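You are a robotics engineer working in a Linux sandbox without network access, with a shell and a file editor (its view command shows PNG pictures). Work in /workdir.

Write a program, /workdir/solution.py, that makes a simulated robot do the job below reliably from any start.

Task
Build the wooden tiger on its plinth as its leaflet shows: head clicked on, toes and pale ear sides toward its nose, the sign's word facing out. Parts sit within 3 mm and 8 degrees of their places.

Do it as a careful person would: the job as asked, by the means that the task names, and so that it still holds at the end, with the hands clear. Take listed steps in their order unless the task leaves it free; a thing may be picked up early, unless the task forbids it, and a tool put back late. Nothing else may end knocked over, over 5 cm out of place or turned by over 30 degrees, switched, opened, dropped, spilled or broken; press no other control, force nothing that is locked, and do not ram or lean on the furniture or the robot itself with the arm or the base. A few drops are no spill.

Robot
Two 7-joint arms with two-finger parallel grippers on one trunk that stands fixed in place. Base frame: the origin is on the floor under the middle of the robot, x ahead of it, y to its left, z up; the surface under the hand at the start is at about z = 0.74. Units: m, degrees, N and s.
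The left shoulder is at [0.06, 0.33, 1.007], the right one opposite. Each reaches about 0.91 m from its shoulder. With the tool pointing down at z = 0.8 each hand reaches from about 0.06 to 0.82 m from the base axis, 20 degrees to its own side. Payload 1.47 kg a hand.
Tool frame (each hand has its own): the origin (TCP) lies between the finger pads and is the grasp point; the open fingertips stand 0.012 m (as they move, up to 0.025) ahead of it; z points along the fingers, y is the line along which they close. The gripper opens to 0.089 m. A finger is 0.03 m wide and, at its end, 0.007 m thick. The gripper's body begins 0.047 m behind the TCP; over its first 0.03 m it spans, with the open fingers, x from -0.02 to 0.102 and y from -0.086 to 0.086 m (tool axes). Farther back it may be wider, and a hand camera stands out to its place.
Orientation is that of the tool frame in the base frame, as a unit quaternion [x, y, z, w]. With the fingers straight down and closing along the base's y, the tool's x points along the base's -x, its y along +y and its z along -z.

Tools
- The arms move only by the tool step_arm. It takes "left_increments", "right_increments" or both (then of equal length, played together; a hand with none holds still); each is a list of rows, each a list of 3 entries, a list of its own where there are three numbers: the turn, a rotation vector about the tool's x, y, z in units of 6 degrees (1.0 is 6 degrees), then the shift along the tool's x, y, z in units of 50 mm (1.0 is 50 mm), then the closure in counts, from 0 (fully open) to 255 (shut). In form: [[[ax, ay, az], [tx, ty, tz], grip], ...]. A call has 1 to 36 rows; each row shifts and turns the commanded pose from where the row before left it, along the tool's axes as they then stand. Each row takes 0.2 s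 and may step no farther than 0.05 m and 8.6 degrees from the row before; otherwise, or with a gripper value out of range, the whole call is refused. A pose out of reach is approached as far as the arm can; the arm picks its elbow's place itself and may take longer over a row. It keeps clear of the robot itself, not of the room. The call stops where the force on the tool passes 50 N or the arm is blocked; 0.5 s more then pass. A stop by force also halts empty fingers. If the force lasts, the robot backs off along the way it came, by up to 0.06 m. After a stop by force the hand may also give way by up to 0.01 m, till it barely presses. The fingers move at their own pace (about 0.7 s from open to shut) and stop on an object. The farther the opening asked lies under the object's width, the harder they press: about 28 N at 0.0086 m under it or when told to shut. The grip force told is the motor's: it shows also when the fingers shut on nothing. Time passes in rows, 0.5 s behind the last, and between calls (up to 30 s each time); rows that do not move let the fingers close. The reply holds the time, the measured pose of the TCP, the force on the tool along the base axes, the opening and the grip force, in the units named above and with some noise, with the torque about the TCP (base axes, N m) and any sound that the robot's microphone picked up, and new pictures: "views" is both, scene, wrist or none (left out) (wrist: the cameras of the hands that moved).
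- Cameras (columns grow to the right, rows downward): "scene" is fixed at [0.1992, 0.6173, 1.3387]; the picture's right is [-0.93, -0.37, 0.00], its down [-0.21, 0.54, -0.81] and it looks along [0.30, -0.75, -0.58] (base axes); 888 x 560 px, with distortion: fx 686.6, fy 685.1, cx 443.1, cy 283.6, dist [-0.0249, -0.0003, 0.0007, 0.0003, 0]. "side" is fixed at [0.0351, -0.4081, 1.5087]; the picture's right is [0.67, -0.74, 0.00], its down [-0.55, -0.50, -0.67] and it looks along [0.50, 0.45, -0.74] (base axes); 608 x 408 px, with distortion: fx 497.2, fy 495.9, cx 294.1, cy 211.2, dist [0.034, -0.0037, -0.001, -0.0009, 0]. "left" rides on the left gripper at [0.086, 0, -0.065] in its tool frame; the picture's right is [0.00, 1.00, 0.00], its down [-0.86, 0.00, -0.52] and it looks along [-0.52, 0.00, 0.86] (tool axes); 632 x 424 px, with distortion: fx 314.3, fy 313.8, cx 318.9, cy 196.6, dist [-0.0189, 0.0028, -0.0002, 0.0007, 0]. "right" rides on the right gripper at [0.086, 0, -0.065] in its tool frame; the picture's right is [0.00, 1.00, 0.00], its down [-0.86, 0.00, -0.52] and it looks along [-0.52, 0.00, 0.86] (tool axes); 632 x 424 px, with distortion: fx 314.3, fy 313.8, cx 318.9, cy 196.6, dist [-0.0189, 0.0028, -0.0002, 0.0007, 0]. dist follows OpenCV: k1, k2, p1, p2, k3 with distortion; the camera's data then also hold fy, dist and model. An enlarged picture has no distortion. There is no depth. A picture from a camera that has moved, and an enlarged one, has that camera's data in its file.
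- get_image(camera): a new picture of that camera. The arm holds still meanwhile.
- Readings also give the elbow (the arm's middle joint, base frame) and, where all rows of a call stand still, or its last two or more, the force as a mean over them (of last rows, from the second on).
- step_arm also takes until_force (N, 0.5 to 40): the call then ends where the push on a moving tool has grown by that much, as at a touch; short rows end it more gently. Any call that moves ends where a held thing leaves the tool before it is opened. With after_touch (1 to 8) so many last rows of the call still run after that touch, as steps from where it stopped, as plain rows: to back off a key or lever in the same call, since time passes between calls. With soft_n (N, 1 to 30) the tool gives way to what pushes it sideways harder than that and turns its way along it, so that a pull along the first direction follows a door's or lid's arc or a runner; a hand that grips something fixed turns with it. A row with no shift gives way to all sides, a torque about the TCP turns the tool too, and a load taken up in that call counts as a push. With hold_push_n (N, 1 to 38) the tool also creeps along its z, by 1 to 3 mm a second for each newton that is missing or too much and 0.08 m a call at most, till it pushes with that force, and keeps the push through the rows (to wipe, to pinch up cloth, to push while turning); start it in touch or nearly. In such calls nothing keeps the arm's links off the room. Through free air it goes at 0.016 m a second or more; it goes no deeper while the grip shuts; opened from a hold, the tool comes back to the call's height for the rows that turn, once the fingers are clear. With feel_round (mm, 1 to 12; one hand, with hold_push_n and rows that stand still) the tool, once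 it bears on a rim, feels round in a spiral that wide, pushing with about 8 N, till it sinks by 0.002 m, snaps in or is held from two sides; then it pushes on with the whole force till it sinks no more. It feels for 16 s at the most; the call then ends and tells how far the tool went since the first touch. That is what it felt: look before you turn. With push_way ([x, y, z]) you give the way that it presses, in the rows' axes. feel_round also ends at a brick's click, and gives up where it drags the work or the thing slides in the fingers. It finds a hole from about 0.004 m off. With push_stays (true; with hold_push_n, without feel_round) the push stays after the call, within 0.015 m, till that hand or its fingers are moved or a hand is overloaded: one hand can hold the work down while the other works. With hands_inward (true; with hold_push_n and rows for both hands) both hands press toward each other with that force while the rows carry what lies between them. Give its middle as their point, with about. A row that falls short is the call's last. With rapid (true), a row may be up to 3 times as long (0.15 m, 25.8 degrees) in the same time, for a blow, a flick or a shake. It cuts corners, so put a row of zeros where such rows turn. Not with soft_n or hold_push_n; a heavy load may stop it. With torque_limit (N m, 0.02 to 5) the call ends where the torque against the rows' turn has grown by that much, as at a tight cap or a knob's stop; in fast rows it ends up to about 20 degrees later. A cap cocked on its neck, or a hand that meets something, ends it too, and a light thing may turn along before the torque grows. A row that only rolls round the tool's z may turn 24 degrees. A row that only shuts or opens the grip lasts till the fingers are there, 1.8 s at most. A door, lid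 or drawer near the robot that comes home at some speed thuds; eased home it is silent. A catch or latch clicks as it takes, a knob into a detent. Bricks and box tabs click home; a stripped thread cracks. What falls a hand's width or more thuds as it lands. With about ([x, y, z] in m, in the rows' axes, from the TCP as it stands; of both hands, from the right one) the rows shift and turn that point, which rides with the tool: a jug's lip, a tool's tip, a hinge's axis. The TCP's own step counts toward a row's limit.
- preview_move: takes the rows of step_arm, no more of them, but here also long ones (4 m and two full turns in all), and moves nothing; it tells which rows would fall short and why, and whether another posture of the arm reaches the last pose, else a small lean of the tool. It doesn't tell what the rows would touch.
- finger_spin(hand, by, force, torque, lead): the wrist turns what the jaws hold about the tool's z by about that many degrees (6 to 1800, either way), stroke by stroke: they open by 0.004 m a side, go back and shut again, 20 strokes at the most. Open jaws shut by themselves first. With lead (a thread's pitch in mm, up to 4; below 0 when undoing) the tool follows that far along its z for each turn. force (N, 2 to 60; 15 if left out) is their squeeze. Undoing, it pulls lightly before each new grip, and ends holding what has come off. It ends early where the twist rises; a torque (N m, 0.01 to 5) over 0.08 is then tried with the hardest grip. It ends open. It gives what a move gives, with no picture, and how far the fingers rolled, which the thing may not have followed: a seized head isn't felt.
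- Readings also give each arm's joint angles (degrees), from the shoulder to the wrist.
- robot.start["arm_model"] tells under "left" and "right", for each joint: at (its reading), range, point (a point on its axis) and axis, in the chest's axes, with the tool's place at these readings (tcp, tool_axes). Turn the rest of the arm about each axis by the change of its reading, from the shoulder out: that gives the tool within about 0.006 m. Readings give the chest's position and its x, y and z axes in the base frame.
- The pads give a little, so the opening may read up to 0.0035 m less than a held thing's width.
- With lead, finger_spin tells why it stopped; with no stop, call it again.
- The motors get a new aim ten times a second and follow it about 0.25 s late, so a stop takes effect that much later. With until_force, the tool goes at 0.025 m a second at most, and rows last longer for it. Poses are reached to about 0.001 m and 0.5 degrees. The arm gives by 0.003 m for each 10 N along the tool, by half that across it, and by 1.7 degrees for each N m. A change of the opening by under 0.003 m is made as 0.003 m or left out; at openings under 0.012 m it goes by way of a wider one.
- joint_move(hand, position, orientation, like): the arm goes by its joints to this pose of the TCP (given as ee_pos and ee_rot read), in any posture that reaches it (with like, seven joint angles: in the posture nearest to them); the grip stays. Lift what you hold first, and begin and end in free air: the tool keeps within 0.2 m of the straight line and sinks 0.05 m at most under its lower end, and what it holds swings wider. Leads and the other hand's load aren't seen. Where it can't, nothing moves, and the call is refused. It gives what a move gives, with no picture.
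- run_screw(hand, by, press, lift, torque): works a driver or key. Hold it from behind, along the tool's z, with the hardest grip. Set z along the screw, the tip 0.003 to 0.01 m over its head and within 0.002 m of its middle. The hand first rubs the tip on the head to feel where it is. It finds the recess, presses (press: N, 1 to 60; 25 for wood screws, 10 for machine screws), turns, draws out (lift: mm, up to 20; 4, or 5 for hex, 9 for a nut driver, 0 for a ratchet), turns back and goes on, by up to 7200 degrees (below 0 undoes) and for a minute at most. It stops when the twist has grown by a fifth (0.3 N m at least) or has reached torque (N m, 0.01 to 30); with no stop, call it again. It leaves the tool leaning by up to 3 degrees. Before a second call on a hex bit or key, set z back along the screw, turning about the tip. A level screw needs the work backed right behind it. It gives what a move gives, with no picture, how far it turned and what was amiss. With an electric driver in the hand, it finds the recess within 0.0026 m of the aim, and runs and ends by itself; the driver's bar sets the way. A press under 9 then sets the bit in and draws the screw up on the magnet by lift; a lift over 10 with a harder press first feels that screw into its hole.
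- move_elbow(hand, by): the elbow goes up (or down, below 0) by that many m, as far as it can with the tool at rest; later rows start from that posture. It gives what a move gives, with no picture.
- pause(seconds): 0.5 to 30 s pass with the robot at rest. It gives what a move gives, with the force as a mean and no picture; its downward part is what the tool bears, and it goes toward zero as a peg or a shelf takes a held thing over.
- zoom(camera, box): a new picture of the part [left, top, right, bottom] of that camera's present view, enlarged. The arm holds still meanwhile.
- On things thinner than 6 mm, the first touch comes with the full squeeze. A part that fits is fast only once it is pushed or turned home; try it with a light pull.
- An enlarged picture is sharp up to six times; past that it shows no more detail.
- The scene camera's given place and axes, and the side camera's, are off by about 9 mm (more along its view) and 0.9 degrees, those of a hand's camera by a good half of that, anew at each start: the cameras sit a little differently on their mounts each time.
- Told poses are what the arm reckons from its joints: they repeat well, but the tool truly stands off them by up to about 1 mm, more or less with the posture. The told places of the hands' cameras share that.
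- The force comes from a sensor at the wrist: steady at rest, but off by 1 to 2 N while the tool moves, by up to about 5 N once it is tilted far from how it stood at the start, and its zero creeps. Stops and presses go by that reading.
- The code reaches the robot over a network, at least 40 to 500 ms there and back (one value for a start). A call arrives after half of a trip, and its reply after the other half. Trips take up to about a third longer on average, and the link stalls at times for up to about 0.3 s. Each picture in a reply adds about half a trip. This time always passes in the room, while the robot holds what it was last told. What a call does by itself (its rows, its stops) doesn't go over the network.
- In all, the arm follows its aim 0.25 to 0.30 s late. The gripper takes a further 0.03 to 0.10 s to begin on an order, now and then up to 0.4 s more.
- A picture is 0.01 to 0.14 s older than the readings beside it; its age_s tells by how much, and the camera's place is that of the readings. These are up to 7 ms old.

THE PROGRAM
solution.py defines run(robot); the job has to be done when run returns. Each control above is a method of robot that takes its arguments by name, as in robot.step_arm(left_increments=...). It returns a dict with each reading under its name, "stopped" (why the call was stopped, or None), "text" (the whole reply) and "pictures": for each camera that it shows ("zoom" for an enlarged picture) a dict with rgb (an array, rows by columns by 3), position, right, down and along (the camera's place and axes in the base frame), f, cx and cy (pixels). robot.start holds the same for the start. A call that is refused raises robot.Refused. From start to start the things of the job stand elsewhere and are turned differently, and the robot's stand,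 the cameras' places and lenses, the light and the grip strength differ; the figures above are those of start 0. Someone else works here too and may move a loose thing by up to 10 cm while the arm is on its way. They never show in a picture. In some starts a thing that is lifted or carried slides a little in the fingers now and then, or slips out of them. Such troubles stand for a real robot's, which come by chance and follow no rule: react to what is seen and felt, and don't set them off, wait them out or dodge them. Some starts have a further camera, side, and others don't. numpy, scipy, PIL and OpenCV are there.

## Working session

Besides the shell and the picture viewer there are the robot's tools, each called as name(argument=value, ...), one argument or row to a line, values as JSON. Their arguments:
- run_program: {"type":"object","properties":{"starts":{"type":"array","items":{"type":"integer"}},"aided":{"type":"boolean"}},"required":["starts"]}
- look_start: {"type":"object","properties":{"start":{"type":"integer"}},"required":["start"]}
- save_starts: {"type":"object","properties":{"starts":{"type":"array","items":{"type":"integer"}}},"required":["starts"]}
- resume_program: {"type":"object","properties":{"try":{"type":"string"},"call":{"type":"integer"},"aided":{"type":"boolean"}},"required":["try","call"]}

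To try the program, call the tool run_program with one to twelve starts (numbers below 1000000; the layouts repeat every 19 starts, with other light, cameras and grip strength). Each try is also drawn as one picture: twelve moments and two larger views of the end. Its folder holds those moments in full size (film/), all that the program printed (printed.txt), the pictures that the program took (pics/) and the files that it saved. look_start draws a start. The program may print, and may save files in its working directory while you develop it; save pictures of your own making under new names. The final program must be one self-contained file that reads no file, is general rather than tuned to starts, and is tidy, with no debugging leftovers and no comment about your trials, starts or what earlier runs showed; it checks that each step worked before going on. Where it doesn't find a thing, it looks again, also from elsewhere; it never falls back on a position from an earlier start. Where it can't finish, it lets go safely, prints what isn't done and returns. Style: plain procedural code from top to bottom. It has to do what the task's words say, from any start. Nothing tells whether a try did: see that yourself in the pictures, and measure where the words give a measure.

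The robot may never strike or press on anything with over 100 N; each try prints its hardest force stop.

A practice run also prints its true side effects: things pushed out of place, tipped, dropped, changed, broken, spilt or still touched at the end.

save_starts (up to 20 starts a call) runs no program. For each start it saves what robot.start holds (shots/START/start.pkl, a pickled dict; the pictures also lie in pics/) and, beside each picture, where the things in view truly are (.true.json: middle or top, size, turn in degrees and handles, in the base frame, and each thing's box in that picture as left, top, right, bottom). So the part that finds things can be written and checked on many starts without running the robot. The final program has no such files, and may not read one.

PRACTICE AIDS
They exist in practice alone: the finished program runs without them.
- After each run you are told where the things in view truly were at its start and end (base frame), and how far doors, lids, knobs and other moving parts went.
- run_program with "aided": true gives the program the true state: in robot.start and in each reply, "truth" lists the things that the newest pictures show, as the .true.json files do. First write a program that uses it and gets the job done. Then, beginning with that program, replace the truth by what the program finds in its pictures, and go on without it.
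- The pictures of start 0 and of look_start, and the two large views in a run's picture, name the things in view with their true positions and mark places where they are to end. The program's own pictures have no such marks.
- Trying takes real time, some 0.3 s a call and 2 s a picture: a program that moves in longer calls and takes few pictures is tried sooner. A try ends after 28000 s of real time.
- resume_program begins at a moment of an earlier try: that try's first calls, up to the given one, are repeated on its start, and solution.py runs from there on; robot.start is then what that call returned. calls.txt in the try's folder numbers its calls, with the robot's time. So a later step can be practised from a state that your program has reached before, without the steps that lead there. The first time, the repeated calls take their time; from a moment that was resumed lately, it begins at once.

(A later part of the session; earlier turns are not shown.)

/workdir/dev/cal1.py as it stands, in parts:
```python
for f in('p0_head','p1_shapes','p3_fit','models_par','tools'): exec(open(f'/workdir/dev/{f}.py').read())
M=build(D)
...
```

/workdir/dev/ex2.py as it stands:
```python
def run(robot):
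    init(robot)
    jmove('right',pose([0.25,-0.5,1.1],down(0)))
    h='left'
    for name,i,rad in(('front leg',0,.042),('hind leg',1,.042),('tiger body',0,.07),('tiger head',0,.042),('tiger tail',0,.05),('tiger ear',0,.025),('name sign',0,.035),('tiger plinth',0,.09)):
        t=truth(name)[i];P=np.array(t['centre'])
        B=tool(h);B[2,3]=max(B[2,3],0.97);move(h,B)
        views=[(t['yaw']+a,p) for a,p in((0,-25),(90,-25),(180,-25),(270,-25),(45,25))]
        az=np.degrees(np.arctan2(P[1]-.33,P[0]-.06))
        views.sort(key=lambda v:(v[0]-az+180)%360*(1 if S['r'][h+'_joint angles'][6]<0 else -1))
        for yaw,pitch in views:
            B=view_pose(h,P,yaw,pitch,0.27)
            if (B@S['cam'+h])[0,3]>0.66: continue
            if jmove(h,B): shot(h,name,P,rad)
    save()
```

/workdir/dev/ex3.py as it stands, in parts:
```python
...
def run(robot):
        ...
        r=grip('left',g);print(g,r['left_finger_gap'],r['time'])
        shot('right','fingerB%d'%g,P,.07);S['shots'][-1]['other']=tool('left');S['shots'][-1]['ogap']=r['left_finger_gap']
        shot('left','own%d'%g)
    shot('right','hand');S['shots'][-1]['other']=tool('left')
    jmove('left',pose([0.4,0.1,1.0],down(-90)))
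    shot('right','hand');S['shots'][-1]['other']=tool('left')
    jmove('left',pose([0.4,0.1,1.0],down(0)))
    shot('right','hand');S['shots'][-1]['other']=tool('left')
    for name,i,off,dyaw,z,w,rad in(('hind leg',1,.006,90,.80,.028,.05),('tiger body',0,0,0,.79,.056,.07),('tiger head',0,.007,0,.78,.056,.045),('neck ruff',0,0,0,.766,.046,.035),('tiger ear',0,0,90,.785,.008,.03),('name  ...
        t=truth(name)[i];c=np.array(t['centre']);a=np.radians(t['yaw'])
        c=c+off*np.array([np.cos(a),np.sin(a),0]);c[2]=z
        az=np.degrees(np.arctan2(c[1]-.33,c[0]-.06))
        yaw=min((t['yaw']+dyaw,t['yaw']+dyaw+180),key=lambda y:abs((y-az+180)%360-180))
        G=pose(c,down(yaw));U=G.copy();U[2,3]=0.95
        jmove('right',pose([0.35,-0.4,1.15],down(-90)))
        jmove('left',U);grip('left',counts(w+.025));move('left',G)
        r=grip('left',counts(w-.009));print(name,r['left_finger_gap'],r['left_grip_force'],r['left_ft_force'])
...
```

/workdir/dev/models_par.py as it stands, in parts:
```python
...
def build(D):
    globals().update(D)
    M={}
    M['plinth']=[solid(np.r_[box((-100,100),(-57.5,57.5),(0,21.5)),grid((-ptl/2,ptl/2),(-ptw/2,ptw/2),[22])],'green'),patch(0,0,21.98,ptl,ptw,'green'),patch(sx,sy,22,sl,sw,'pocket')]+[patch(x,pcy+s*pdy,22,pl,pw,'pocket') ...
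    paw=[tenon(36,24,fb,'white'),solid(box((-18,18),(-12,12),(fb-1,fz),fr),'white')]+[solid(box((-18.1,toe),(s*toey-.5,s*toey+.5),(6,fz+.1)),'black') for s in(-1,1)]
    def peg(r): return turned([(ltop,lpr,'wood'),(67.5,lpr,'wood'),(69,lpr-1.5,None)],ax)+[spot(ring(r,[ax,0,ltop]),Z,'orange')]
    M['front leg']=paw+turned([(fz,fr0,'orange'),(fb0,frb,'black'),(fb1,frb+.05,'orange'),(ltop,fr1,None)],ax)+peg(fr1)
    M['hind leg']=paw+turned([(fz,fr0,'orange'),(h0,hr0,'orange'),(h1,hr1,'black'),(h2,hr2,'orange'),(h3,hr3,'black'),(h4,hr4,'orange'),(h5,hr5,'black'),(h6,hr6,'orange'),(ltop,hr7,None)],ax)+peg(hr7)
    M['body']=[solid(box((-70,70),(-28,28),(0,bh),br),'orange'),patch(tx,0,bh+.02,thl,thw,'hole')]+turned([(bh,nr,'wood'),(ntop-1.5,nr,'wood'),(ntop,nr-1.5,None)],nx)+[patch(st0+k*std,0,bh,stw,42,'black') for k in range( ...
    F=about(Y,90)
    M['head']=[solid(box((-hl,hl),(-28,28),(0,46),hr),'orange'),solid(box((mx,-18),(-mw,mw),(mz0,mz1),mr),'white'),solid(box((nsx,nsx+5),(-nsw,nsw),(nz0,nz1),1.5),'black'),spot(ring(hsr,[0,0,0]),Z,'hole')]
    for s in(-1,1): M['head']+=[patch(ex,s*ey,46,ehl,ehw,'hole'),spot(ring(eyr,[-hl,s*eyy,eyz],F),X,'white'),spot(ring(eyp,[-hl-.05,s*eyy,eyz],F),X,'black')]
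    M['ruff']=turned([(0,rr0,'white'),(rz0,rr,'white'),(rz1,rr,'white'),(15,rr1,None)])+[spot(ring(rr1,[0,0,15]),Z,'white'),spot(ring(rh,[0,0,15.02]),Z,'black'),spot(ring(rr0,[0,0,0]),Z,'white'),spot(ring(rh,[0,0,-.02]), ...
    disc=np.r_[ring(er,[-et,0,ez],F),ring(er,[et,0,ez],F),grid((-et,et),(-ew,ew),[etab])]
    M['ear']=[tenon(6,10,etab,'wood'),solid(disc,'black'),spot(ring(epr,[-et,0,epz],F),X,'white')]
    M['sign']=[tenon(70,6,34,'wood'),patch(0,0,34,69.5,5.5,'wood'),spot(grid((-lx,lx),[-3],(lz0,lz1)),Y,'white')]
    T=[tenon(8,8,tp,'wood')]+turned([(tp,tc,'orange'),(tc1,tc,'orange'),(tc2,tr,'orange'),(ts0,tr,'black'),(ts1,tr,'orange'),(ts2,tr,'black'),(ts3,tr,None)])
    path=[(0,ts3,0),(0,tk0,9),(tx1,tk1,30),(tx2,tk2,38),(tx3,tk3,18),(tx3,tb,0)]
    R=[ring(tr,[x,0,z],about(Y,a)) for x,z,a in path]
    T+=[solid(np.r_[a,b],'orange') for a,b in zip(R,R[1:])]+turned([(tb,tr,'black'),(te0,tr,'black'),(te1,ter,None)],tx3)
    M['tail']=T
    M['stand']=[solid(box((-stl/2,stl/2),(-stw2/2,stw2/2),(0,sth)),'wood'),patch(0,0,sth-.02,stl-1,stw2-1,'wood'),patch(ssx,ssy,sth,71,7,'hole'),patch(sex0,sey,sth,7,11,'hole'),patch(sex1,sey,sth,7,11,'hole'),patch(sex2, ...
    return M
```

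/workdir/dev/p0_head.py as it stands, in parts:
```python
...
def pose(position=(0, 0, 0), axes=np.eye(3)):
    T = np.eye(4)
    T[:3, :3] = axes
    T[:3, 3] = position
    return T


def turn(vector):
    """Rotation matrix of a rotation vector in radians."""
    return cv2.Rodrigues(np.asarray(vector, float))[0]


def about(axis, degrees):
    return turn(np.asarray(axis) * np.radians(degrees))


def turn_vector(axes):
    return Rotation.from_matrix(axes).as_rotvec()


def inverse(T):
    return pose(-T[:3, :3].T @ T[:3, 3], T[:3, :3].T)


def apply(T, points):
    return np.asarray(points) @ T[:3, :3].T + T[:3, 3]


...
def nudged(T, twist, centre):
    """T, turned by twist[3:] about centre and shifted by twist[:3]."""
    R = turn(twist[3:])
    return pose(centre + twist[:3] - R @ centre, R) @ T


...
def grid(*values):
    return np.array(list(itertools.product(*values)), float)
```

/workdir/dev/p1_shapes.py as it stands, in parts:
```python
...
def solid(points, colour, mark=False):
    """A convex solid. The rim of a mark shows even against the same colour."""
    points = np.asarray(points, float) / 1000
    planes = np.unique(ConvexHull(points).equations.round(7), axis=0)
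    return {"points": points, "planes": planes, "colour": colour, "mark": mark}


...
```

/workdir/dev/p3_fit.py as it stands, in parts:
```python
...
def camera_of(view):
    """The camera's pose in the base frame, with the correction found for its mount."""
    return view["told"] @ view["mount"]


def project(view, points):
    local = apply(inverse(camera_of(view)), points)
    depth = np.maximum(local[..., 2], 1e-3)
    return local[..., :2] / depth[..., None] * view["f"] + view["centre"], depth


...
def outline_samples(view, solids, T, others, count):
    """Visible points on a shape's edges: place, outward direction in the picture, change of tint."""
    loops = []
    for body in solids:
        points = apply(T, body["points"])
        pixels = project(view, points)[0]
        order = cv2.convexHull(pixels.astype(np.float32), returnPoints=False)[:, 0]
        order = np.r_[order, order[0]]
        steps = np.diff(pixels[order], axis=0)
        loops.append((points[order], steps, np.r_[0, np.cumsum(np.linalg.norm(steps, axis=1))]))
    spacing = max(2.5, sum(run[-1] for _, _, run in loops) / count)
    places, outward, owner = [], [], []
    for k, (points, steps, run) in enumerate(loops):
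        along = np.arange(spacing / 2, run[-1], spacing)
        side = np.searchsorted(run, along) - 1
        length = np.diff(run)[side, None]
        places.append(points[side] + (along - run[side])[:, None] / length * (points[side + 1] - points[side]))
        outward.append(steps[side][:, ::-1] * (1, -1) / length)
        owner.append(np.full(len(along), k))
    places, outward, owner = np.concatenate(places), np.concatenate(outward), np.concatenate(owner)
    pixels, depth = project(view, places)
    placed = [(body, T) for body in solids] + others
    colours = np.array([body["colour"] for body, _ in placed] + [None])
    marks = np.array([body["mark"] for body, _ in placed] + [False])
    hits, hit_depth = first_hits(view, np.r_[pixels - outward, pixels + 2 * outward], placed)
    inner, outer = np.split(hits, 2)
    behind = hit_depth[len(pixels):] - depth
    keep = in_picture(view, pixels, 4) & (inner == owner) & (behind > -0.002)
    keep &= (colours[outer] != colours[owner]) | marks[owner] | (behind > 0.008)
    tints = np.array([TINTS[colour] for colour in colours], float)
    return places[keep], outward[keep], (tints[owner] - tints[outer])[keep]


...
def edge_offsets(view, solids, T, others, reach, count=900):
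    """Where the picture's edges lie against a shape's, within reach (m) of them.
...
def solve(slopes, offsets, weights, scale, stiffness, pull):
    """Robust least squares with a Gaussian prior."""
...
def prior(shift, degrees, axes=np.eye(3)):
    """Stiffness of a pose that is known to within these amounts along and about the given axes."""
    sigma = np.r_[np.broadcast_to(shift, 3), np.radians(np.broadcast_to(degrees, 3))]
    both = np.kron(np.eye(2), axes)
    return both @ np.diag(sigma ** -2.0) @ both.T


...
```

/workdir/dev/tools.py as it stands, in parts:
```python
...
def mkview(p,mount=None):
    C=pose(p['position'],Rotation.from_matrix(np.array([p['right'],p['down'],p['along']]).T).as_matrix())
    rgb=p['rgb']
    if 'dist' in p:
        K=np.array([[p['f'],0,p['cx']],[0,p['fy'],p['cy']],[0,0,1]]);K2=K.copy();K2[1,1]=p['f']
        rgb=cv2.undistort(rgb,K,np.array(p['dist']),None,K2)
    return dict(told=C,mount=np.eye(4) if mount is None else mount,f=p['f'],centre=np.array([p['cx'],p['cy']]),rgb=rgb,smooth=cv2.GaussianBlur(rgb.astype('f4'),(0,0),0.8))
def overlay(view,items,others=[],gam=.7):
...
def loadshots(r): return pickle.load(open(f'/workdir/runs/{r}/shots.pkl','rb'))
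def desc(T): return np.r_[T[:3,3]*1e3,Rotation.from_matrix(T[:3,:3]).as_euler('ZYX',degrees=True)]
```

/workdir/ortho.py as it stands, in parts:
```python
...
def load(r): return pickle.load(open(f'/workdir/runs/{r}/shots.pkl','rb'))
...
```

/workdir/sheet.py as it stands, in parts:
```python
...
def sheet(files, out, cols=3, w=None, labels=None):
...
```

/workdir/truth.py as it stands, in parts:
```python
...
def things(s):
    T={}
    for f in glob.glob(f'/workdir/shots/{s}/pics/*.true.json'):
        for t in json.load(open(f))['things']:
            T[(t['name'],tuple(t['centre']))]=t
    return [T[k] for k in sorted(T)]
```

View /tmp/a.png

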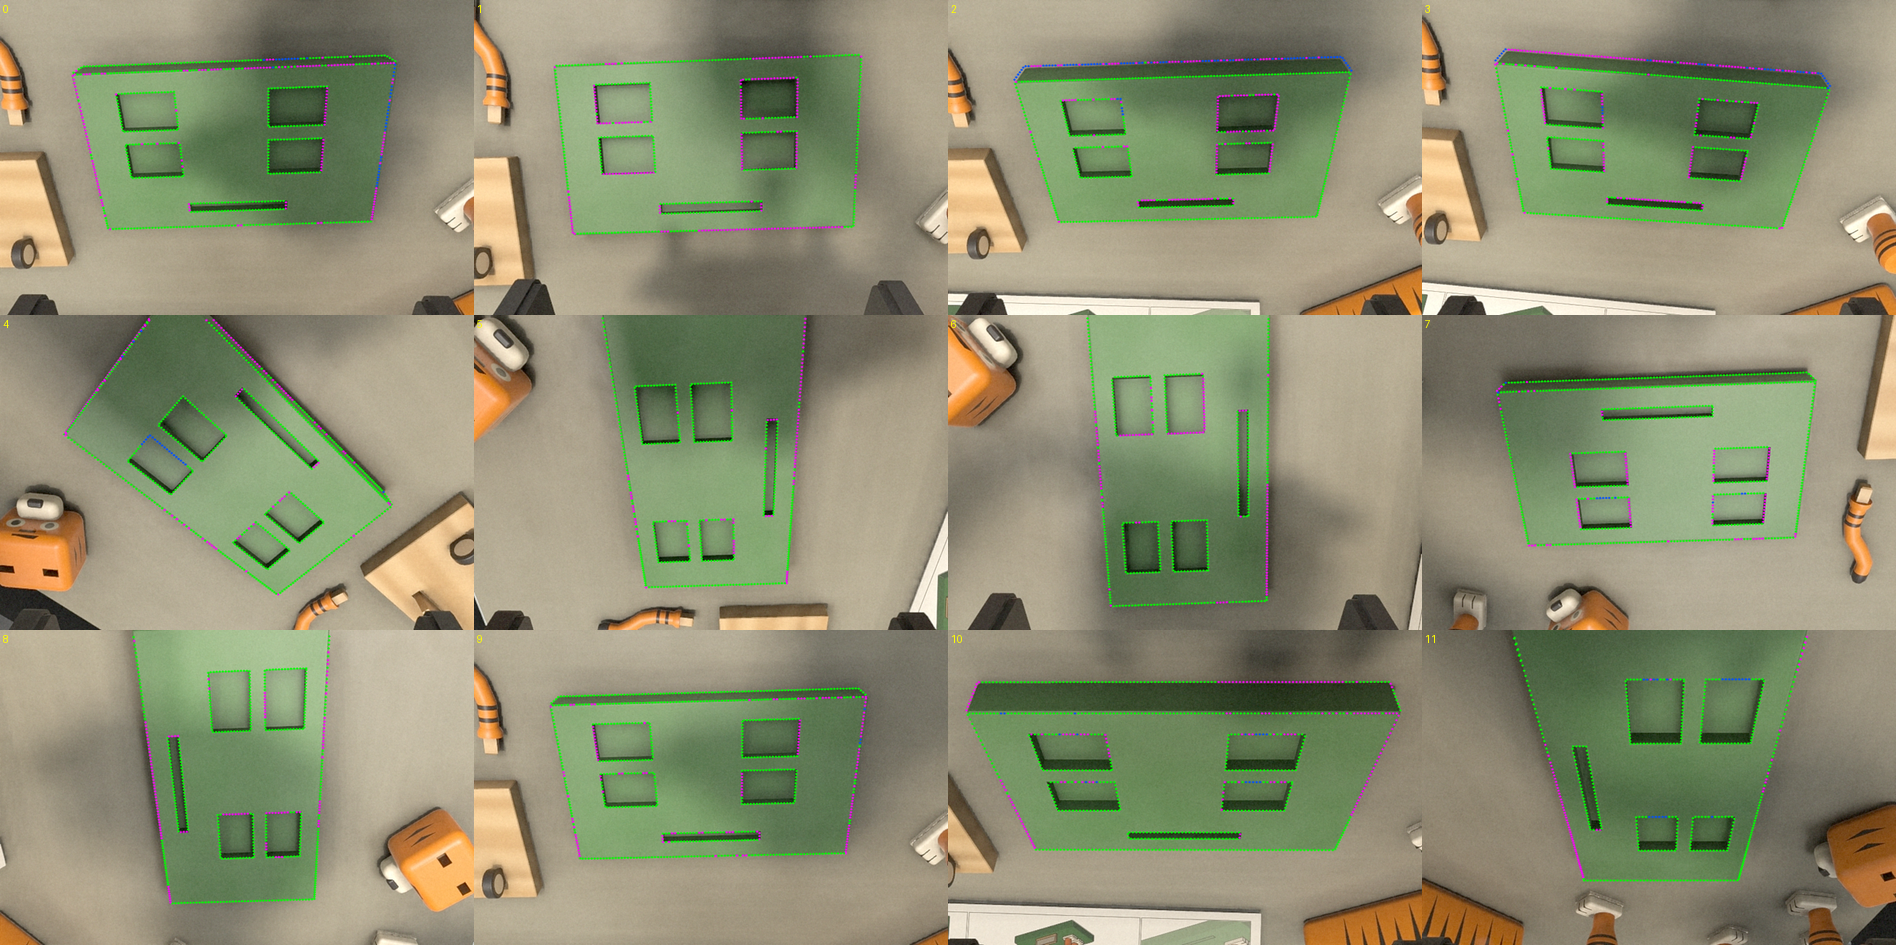

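```bash
cd /workdir; cat > dev/p2_hand.py <<'E'


def fingertip(gap):
    """How far the fingertips stand ahead of the TCP at this opening."""
    return np.sqrt(0.055 ** 2 - (gap / 2 - 0.0089) ** 2) - 0.030


def finger_shape(gap):
    """Both fingers with their links, in the tool frame."""
    tip, half = fingertip(gap) * 1000, gap * 500
    swing = np.arcsin((half - 8.9) / 55)
    elbow_y, elbow_z = 35 + 52 * np.sin(swing + 0.5), -82 + 52 * np.cos(swing + 0.5)
    solids = []
    for side in (-1, 1):
        pad = np.r_[grid((-15.5, 15.5), (half, half + 7), (tip - 42, tip - 3)),
                    grid((-12.5, 12.5), (half, half + 7), [tip])]
        back = grid((-8.5, 8.5), (half + 7, half + 13.5), (tip - 42, tip - 8))
        link = np.r_[grid((-14, 14), (half + 2, half + 18), (tip - 52, tip - 41)),
                     grid((-8, 8), [elbow_y + 3], (elbow_z - 6, elbow_z + 9)), grid((-14, 14), (12, 45), [-75])]
        solids += [solid(points * (1, side, 1), "black") for points in (pad, back, link)]
    return solids
E
cat > dev/ba.py <<'E'
for f in('p0_head','p1_shapes','p2_hand','models_par','tools'): exec(open(f'/workdir/dev/{f}.py').read())
src=open('/workdir/dev/p3_fit.py').read()
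src=src.replace("loops.append((points[order], steps,","ORD.append(order);loops.append((points[order], steps,").replace("    loops = []\n","    loops = [];ORD=[];IDX=[]\n")
src=src.replace("        owner.append(np.full(len(along), k))","        owner.append(np.full(len(along), k));o=sum(len(b['points']) for b in solids[:k]);IDX.append(np.c_[ORD[k][side]+o,ORD[k][side+1]+o,(along-run[side])/length[:,0]])")
src=src.replace("    return places[keep], outward[keep]","    LAST[0]=np.concatenate(IDX)[keep]\n    return places[keep], outward[keep]")
LAST=[None];exec(src)
def verts(s): return np.concatenate([b['points'] for b in s])
def ba(D,objs,obs,mounts,free,windows,vs=(0.0006,0.15),dsig=1.0):
    """objs: key->dict(name,T,T0,stiff); obs: dict(obj,view,mount,others,dT)"""
    D0=dict(D)
    for win in windows:
        M=build(D);dV={}
        for p in free:
            D2=dict(D);D2[p]+=0.05;M2=build(D2)
            for n in M:
                d=(verts(M2[n])-verts(M[n]))/0.05e-3
                if np.abs(d).max()>1e-6: dV[n,p]=d
        M=build(D)
        ok=list(objs);mk=list(mounts)
        n=len(free)+6*(len(ok)+len(mk)+len(obs));H=np.zeros((n,n));g=np.zeros(n)
        oi=lambda k:len(free)+6*ok.index(k);mi=lambda k:len(free)+6*(len(ok)+mk.index(k));vi=lambda i:len(free)+6*(len(ok)+len(mk)+i)
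        for i,p in enumerate(free): H[i,i]+=(dsig*1e-3)**-2;g[i]+=(D0[p]-D[p])*1e-3*(dsig*1e-3)**-2
        for k,o in objs.items():
            a=oi(k);H[a:a+6,a:a+6]+=o['stiff'];g[a:a+6]+=o['stiff']@np.r_[o['T0'][:3,3]-o['T'][:3,3],turn_vector(o['T0'][:3,:3]@o['T'][:3,:3].T)]
        for k,m in mounts.items():
            a=mi(k);P=prior(.006,.6);H[a:a+6,a:a+6]+=P;g[a:a+6]-=P@np.r_[m[:3,3],turn_vector(m[:3,:3])]
        for i,o in enumerate(obs):
            ob=objs[o['obj']];v=o['view'];v['mount']=mounts[o['mount']]
            T=nudged(ob['T'],o['d'],ob['T'][:3,3]);o['T']=T;c=T[:3,3]
            pl,ways,off,w=edge_offsets(v,M[ob['name']],T,o['others'],win)
            a=vi(i);P=prior(*vs);H[a:a+6,a:a+6]+=P;g[a:a+6]-=P@o['d']
            if len(off)<3: continue
            ix=LAST[0];i0,i1,t=ix[:,0].astype(int),ix[:,1].astype(int),ix[:,2:]
            J=np.zeros((len(off),n));wl=ways@T[:3,:3]
            for j,p in enumerate(free):
                if (ob['name'],p) in dV: d=dV[ob['name'],p];J[:,j]=((d[i0]*(1-t)+d[i1]*t)*wl).sum(1)
            Jo=np.c_[ways,np.cross(pl-c,ways)];J[:,oi(o['obj']):oi(o['obj'])+6]=Jo;J[:,a:a+6]=Jo
            C=camera_of(v);wc=ways@C[:3,:3];pc=apply(inverse(C),pl);J[:,mi(o['mount']):mi(o['mount'])+6]=-np.c_[wc,np.cross(pc,wc)]
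            sc=win/2;ww=w/(1+(off/sc)**2)**2/sc**2*200/max(len(w),100)
            H+=J.T@(J*ww[:,None]);g+=J.T@(ww*off);o['q']=((np.abs(off)<.0003)*(w>.3)).mean()
        x=np.linalg.solve(H,g);sd=np.sqrt(np.diag(np.linalg.inv(H)))
        for i,p in enumerate(free): D[p]+=x[i]*1e3
        for k,o in objs.items(): o['T']=nudged(o['T'],x[oi(k):oi(k)+6],o['T'][:3,3])
        for k in mk: mounts[k]=mounts[k]@pose(x[mi(k):mi(k)+3],turn(x[mi(k)+3:mi(k)+6]))
        for i,o in enumerate(obs): o['d']=o['d']+x[vi(i):vi(i)+6]
    print(' '.join(f"{p}={D[p]:.2f}({sd[i]*1e3:.2f})" for i,p in enumerate(free)))
NAMES={'tiger plinth':'plinth','plinth':'plinth','front leg':'front leg','hind leg':'hind leg','tiger body':'body','tiger head':'head','neck ruff':'ruff','tiger ear':'ear','name sign':'sign','tiger tail':'tail','parts stand':'stand'}
OFF={'plinth':(0,0,11),'front leg':(0,0,34.5),'hind leg':(1,0,34.5),'body':(0,0,39.5),'head':(-7,0,23),'ruff':(0,0,7.5),'ear':(0,0,17),'sign':(0,0,17),'stand':(0,0,8.5),'tail':(9,0,44)}
def tpose(t):
    n=NAMES[t['name']];R=about(Z,t['yaw'])
    return pose(np.array(t['centre'])-R@np.array(OFF[n])/1e3,R)
E
cat > dev/cal2.py <<'E'
exec(open('/workdir/dev/ba.py').read())
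objs={};obs=[];mounts={}
for st,runs in((4,['003_start4','004_start4']),(5,['004_start5'])):
    mounts[st]=np.eye(4)
    T=tpose([t for t in TR.things(st) if t['name']=='tiger plinth'][0])
    objs[st,'plinth']=dict(name='plinth',T=T,T0=T,stiff=prior((.002,.002,.002),(.1,.1,1)))
    for r in runs:
        for i,s in enumerate(loadshots(r)):
            if 'plinth' in s['tag'] and 'dist' not in s['pic'] and not(r.startswith('003') and 8<=i<18):
                obs.append(dict(obj=(st,'plinth'),view=mkview(s['pic']),mount=st,others=[],d=np.zeros(6),s=s))
ba(D,objs,obs,mounts,[],[.012,.008,.005,.004,.003,.002,.002])
ba(D,objs,obs,mounts,'pfx phx pcy pdy pl pw sx sy sl sw ptl ptw'.split(),[.002,.0015,.001,.001]+[.0007]*6)
for k,m in mounts.items(): print(k,desc(m),desc(objs[k,'plinth']['T']))
for o in obs: print(o['d'][:3]*1e3,np.degrees(o['d'][3:]),round(o['q'],2))
pickle.dump(mounts,open('/tmp/mounts.pkl','wb'))
print('with tool-based camera')
NOM=pose([.086,0,-.065],np.array([[0,1,0],[-.8563,0,-.5165],[-.5165,0,.8563]]).T)
for o in obs: o['view']['told']=o['s']['tool']@NOM;o['d']=o['d']*0
ba(D,objs,obs,mounts,[],[.004,.003,.002,.002,.001,.001]+[.0007]*4)
for k,m in mounts.items(): print(k,desc(m),desc(objs[k,'plinth']['T']))
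for o in obs: print(o['d'][:3]*1e3,np.degrees(o['d'][3:]),round(o['q'],2))
E
python3 dev/cal2.py
```

```text
pfx=-56.66(0.05) phx=40.46(0.04) pcy=14.86(0.02) pdy=17.21(0.02) pl=37.47(0.04) pw=25.36(0.03) sx=-0.02(0.07) sy=-40.79(0.03) sl=71.84(0.14) sw=7.07(0.04) ptl=201.38(0.11) ptw=115.09(0.07)
4 [ 0.18  1.45 -4.24 -0.31  0.   -1.09] [421.29 101.95 740.9   92.32   0.07  -0.07]
5 [ -5.1   -1.51 -11.86   0.25   0.29   0.31] [423.16 145.98 739.53 -88.97   0.01  -0.11]
[ 0.07  0.41 -0.15] [ 0.04 -0.04  0.02] 0.89
[-0.23 -0.14  0.03] [ 0.01  0.03 -0.02] 0.79
[ 0.17  0.14 -0.32] [ 0.05 -0.04  0.02] 0.74
[ 0.21 -0.06 -0.36] [ 0.07 -0.07 -0.02] 0.79
[-0.03  0.13 -0.16] [ 0.   -0.05  0.  ] 0.75
[-0.17  0.14  0.1 ] [ 0.16  0.1  -0.08] 0.83
[-0.37  0.29 -0.1 ] [-0.02  0.05  0.04] 0.82
[-0.25 -0.06  0.18] [-0.01 -0.14  0.  ] 0.94
[-0.08 -0.04 -0.14] [-0.16  0.07 -0.01] 0.85
[ 0.54 -0.13 -0.36] [-0.   -0.09  0.01] 0.94
[ 0.14 -0.04  0.09] [-0.01 -0.01  0.02] 0.78
[-0.25 -0.41  0.24] [-0.07 -0.03 -0.  ] 0.84
[ 0.27 -0.24  0.35] [0.01 0.01 0.01] 0.88
[0.17 0.1  0.25] [-0.15  0.04  0.05] 0.87
[-0.26 -0.18  0.43] [-0.07  0.   -0.03] 0.91
[0.33 0.05 0.32] [-0.01  0.14  0.  ] 0.74
[-0.28 -0.45  0.13] [0.02 0.01 0.09] 0.73
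[ 0.28 -0.01 -0.41] [ 0.03 -0.05 -0.07] 0.81
[-0.25  0.12 -0.05] [0.03 0.11 0.02] 0.67
[ 0.02  0.21 -0.03] [-0.04  0.02 -0.04] 0.69
with tool-based camera

4 [ 0.41  1.44 -4.48 -0.3  -0.02 -1.11] [421.45 102.75 740.42  92.26   0.05  -0.11]
5 [ -4.01  -1.41 -11.99   0.46   0.03   0.27] [422.81 146.24 739.64 -89.26   0.03  -0.12]
[-0.15  0.26 -0.44] [ 0.1  -0.02  0.03] 0.89
[-1.02 -0.85  0.09] [-0.02  0.04 -0.12] 0.79
[ 0.03 -0.11  0.15] [-0.03 -0.08  0.  ] 0.77
[ 0.17  0.53 -0.1 ] [ 0.05 -0.07  0.07] 0.78
[-0.32  0.55 -0.31] [ 0.05 -0.04 -0.07] 0.75
[ 0.18  0.04 -0.06] [0.17 0.1  0.05] 0.83
[-0.28  0.62 -0.08] [0.02 0.05 0.07] 0.83
[-0.06 -0.23 -0.1 ] [-0.   -0.18  0.09] 0.94
[0.52 0.65 0.03] [-0.18  0.07 -0.16] 0.84
[ 1.    0.06 -0.13] [ 0.   -0.12 -0.09] 0.94
[0.16 0.23 0.21] [-0.04 -0.05  0.02] 0.78
[-0.48 -0.88  0.2 ] [-0.03  0.    0.  ] 0.83
[ 0.05 -0.65  0.47] [ 0.03 -0.01  0.06] 0.88
[-0.06  0.26  0.05] [-0.15  0.06  0.16] 0.87
[ 0.23 -0.49  0.06] [-0.07 -0.01 -0.09] 0.92
[ 0.41 -0.2  -0.19] [-0.01  0.15 -0.03] 0.74
[-0.05 -0.17  0.1 ] [0.04 0.02 0.  ] 0.73
[-0.17  0.    0.33] [-0.01 -0.04 -0.08] 0.89
[-0.26  0.06  0.05] [0.07 0.12 0.04] 0.67
[ 0.14  0.23 -0.32] [-0.04  0.02  0.06] 0.71
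```

```bash
cd /workdir; cat > dev/cal3.py <<'E'
exec(open('/workdir/dev/ba.py').read())
D.update(pfx=-56.3,phx=40.2,ptl=199.6,ptw=114.6)
objs={};obs=[];mounts=pickle.load(open('/tmp/mounts.pkl','rb'))
M=build(D)
REST=prior((.003,.003,.0005),(.1,.1,3))
for st,runs in((4,['003_start4','004_start4']),(5,['004_start5'])):
    th=[t for t in TR.things(st) if t['name'] in NAMES]
    if st==4: th.append(dict(name='parts stand',centre=[.478,-.116,.748],yaw=-88))
    for r in runs:
        for i,s in enumerate(loadshots(r)):
            if 'dist' in s['pic'] or (r.startswith('003') and 8<=i<18): continue
            v=mkview(s['pic'],mounts[st]);n=NAMES[s['tag']]
            c=[t for t in th if NAMES[t['name']]==n]
            t=min(c,key=lambda t:np.linalg.norm(project(v,np.array(t['centre']))[0]-(316,210)))
            key=(st,n,tuple(t['centre']))
            if key not in objs:
                T=tpose(t);stiff=REST
                if n in('ear','sign'): stiff=prior(.002,3)
                if n=='tail':
                    best=[]
                    for a in (0,180):
                      for sg in(1,-1):
                        R=about(Z,t['yaw']+a)@about(X,sg*92);T=pose(np.array(t['centre'])-R@np.array(OFF[n])/1e3,R)
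                        best.append(fit(M[n],[(v,np.eye(4),[])],T,prior((.005,.005,.001),5),.005))
                    T=max(best,key=lambda b:b[1])[0];stiff=prior(.003,5)
                objs[key]=dict(name=n,T=T,T0=T,stiff=stiff)
            oth=[]
            if n in('ear','sign'):
                ts=[t for t in th if t['name']=='parts stand'][0];Ts=tpose(ts);oth=[(M['stand'][0],Ts)]
            obs.append(dict(obj=key,view=v,mount=st,others=oth,d=np.zeros(6),s=s))
            if n in('ear','sign'):
                objs.setdefault((st,'stand'),dict(name='stand',T=Ts,T0=Ts,stiff=REST))
                oo=[(b,tpose(t)) for t in th if NAMES[t['name']] in('ear','sign') for b in M[NAMES[t['name']]]]
                obs.append(dict(obj=(st,'stand'),view=v,mount=st,others=oo,d=np.zeros(6),s=s))
ba(D,objs,obs,mounts,[],[.003,.002,.002])
fixed='ptl ptw stl stw2 fr fb hr0 fr0 ssx ssy sex0 sex1 sey rr rz0 rz1 rr0 rr1 rh hsr etab ew'.split()
free=[p for p in D if p not in fixed]
ba(D,objs,obs,mounts,free,[.003,.002,.002,.0015,.0015,.001,.001]+[.0006]*4,dsig=1.5)
for k,m in mounts.items(): print(k,desc(m))
for k,o in objs.items(): print(k,desc(o['T']),(o['T'][:3,3]-o['T0'][:3,3])*1e3)
pickle.dump((D,mounts,objs),open('/tmp/cal3.pkl','wb'))
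M=build(D)
ims={}
for o in obs: ims.setdefault(objs[o['obj']]['name'],[]).append(overlay(o['view'],[(M[objs[o['obj']]['name']],o['T'])],o['others']))
sheet(ims['front leg'][:2]+ims['hind leg'][1:3]+ims['body'][:3]+ims['head'][1:4]+ims['tail'][:3]+ims['ear'][1:3]+ims['sign'][1:3]+ims['stand'][3:4],'/tmp/a.png',3)
E
time python3 dev/cal3.py
```

```text
pfx=-56.33(0.04) phx=40.04(0.04) pcy=14.88(0.02) pdy=17.09(0.01) pl=37.18(0.03) pw=25.17(0.03) sx=-0.11(0.07) sy=-40.38(0.03) sl=71.31(0.12) sw=7.04(0.04) ax=6.03(0.04) fz=13.66(0.05) toe=-9.99(0.13) toey=4.00(0.03) fr1=10.86(0.02) fb0=39.91(0.07) fb1=42.67(0.07) frb=9.98(0.03) ltop=58.00(0.05) lpr=4.01(0.02) h0=25.01(0.30) h1=35.96(0.15) h2=38.91(0.12) h3=43.02(0.10) h4=45.88(0.10) h5=50.00(0.10) h6=52.94(0.07) hr1=12.45(0.12) hr2=13.35(0.09) hr3=13.75(0.07) hr4=13.88(0.07) hr5=14.02(0.06) hr6=13.86(0.03) hr7=12.07(0.02) bh=52.17(0.14) br=8.78(0.13) nx=-48.13(0.10) nr=4.96(0.05) ntop=79.23(0.18) st0=-28.05(0.07) std=14.02(0.02) stw=5.45(0.03) tx=54.39(0.11) thl=8.87(0.17) thw=8.29(0.20) hl=25.00(0.03) hr=7.71(0.06) ex=4.05(0.04) ey=15.53(0.04) ehl=6.83(0.06) ehw=10.85(0.07) mz0=4.18(0.19) mz1=21.74(0.19) mw=15.00(0.06) mx=-38.93(0.10) mr=5.64(0.23) nsx=-39.98(0.08) nsw=5.33(0.08) nz0=16.68(0.17) nz1=22.74(0.16) eyy=11.81(0.06) eyz=28.62(0.10) eyr=6.03(0.05) eyp=3.30(0.07) er=11.33(0.03) ez=22.63(0.08) et=3.87(0.02) epr=7.54(0.03) epz=23.16(0.08) lx=31.13(0.06) lz0=14.32(0.10) lz1=32.19(0.06) tp=12.02(0.06) tc=7.95(0.04) tc1=15.26(0.18) tc2=18.40(0.22) tr=6.03(0.02) ts0=22.07(0.07) ts1=25.08(0.07) ts2=30.08(0.08) ts3=33.10(0.08) tk0=33.91(0.12) tk1=46.09(0.20) tx1=4.02(0.13) tk2=56.75(0.30) tx2=13.48(0.23) tk3=67.32(0.17) tx3=20.03(0.11) tb=76.15(0.13) te0=82.69(0.19) te1=86.71(0.16) ter=3.74(0.14) sth=15.97(0.10) sex2=44.82(0.13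) shl=8.39(0.14) shw=9.45(0.25)
4 [ 0.77  0.54 -0.54 -0.19 -0.16 -1.04]
5 [-2.75 -2.1  -9.32  0.6  -0.24  0.29]
(4, 'plinth', (0.422, 0.103, 0.751)) [421.28 102.1  739.26  92.14   0.07   0.  ] [-0.72 -0.9  -0.74]
(4, 'front leg', (0.345, 0.344, 0.774)) [345.4  342.75 740.18  58.96   0.03  -0.03] [ 0.4  -1.25  0.68]
(4, 'hind leg', (0.469, 0.28, 0.774)) [469.99 277.82 740.24 141.22   0.03  -0.01] [ 0.21 -1.55  0.74]
(4, 'body', (0.607, 0.292, 0.779)) [607.93 291.27 739.82 127.2    0.04   0.01] [ 0.93 -0.73  0.32]
(4, 'head', (0.277, 0.167, 0.763)) [ 272.01  161.87  740.08 -141.25   -0.05   -0.01] [ 0.45 -0.72  0.08]
(4, 'tail', (0.36, -0.053, 0.747)) [404.89 -48.18 749.49 -95.3  -10.46  94.51] [-0.63  1.33  0.96]
(4, 'ear', (0.501, -0.06, 0.763)) [501.16 -61.82 746.41 -88.05  -0.18   0.19] [ 0.16 -1.82  0.41]
(4, 'stand') [ 477.86 -117.9   740.39  -88.08   -0.02    0.11] [-0.14 -1.9   0.89]
(4, 'sign', (0.45, -0.117, 0.761)) [ 449.65 -118.15  743.97  -88.18   -0.14   -0.85] [-0.35 -1.15 -0.03]
(5, 'front leg', (0.267, -0.003, 0.774)) [267.26  -3.36 739.84 178.18   0.02   0.01] [ 0.26 -0.36  0.34]
(5, 'hind leg', (0.293, 0.265, 0.774)) [ 294.42  265.31  739.99 -165.52   -0.01   -0.02] [0.45 0.05 0.49]
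(5, 'body', (0.494, 0.35, 0.779)) [494.56 349.2  739.57 106.97   0.01  -0.03] [ 0.56 -0.8   0.07]
(5, 'head', (0.286, 0.165, 0.763)) [284.79 157.93 739.76 -99.17  -0.03  -0.  ] [-0.12 -0.16 -0.24]
(5, 'tail', (0.546, 0.027, 0.747)) [532.19  68.6  749.09   5.67 -10.85  94.82] [ 0.58 -0.21 -0.55]
(5, 'ear', (0.477, -0.089, 0.763)) [ 476.94  -89.46  745.56 -119.58    0.94   -1.46] [-0.06 -0.46 -0.44]
(5, 'stand') [ 428.1  -125.58  740.78 -120.07   -0.05    0.07] [ 0.1  -0.58  1.28]
(5, 'sign', (0.404, -0.111, 0.761)) [ 403.94 -111.5   743.74 -120.05    0.01   -0.24] [-0.06 -0.5  -0.26]
(5, 'plinth', (0.422, 0.147, 0.751)) [423.02 145.94 739.27 -89.58   0.01  -0.  ] [ 1.02 -1.06 -0.73]
real	0m34.981s
user	0m47.146s
sys	0m0.560s
```

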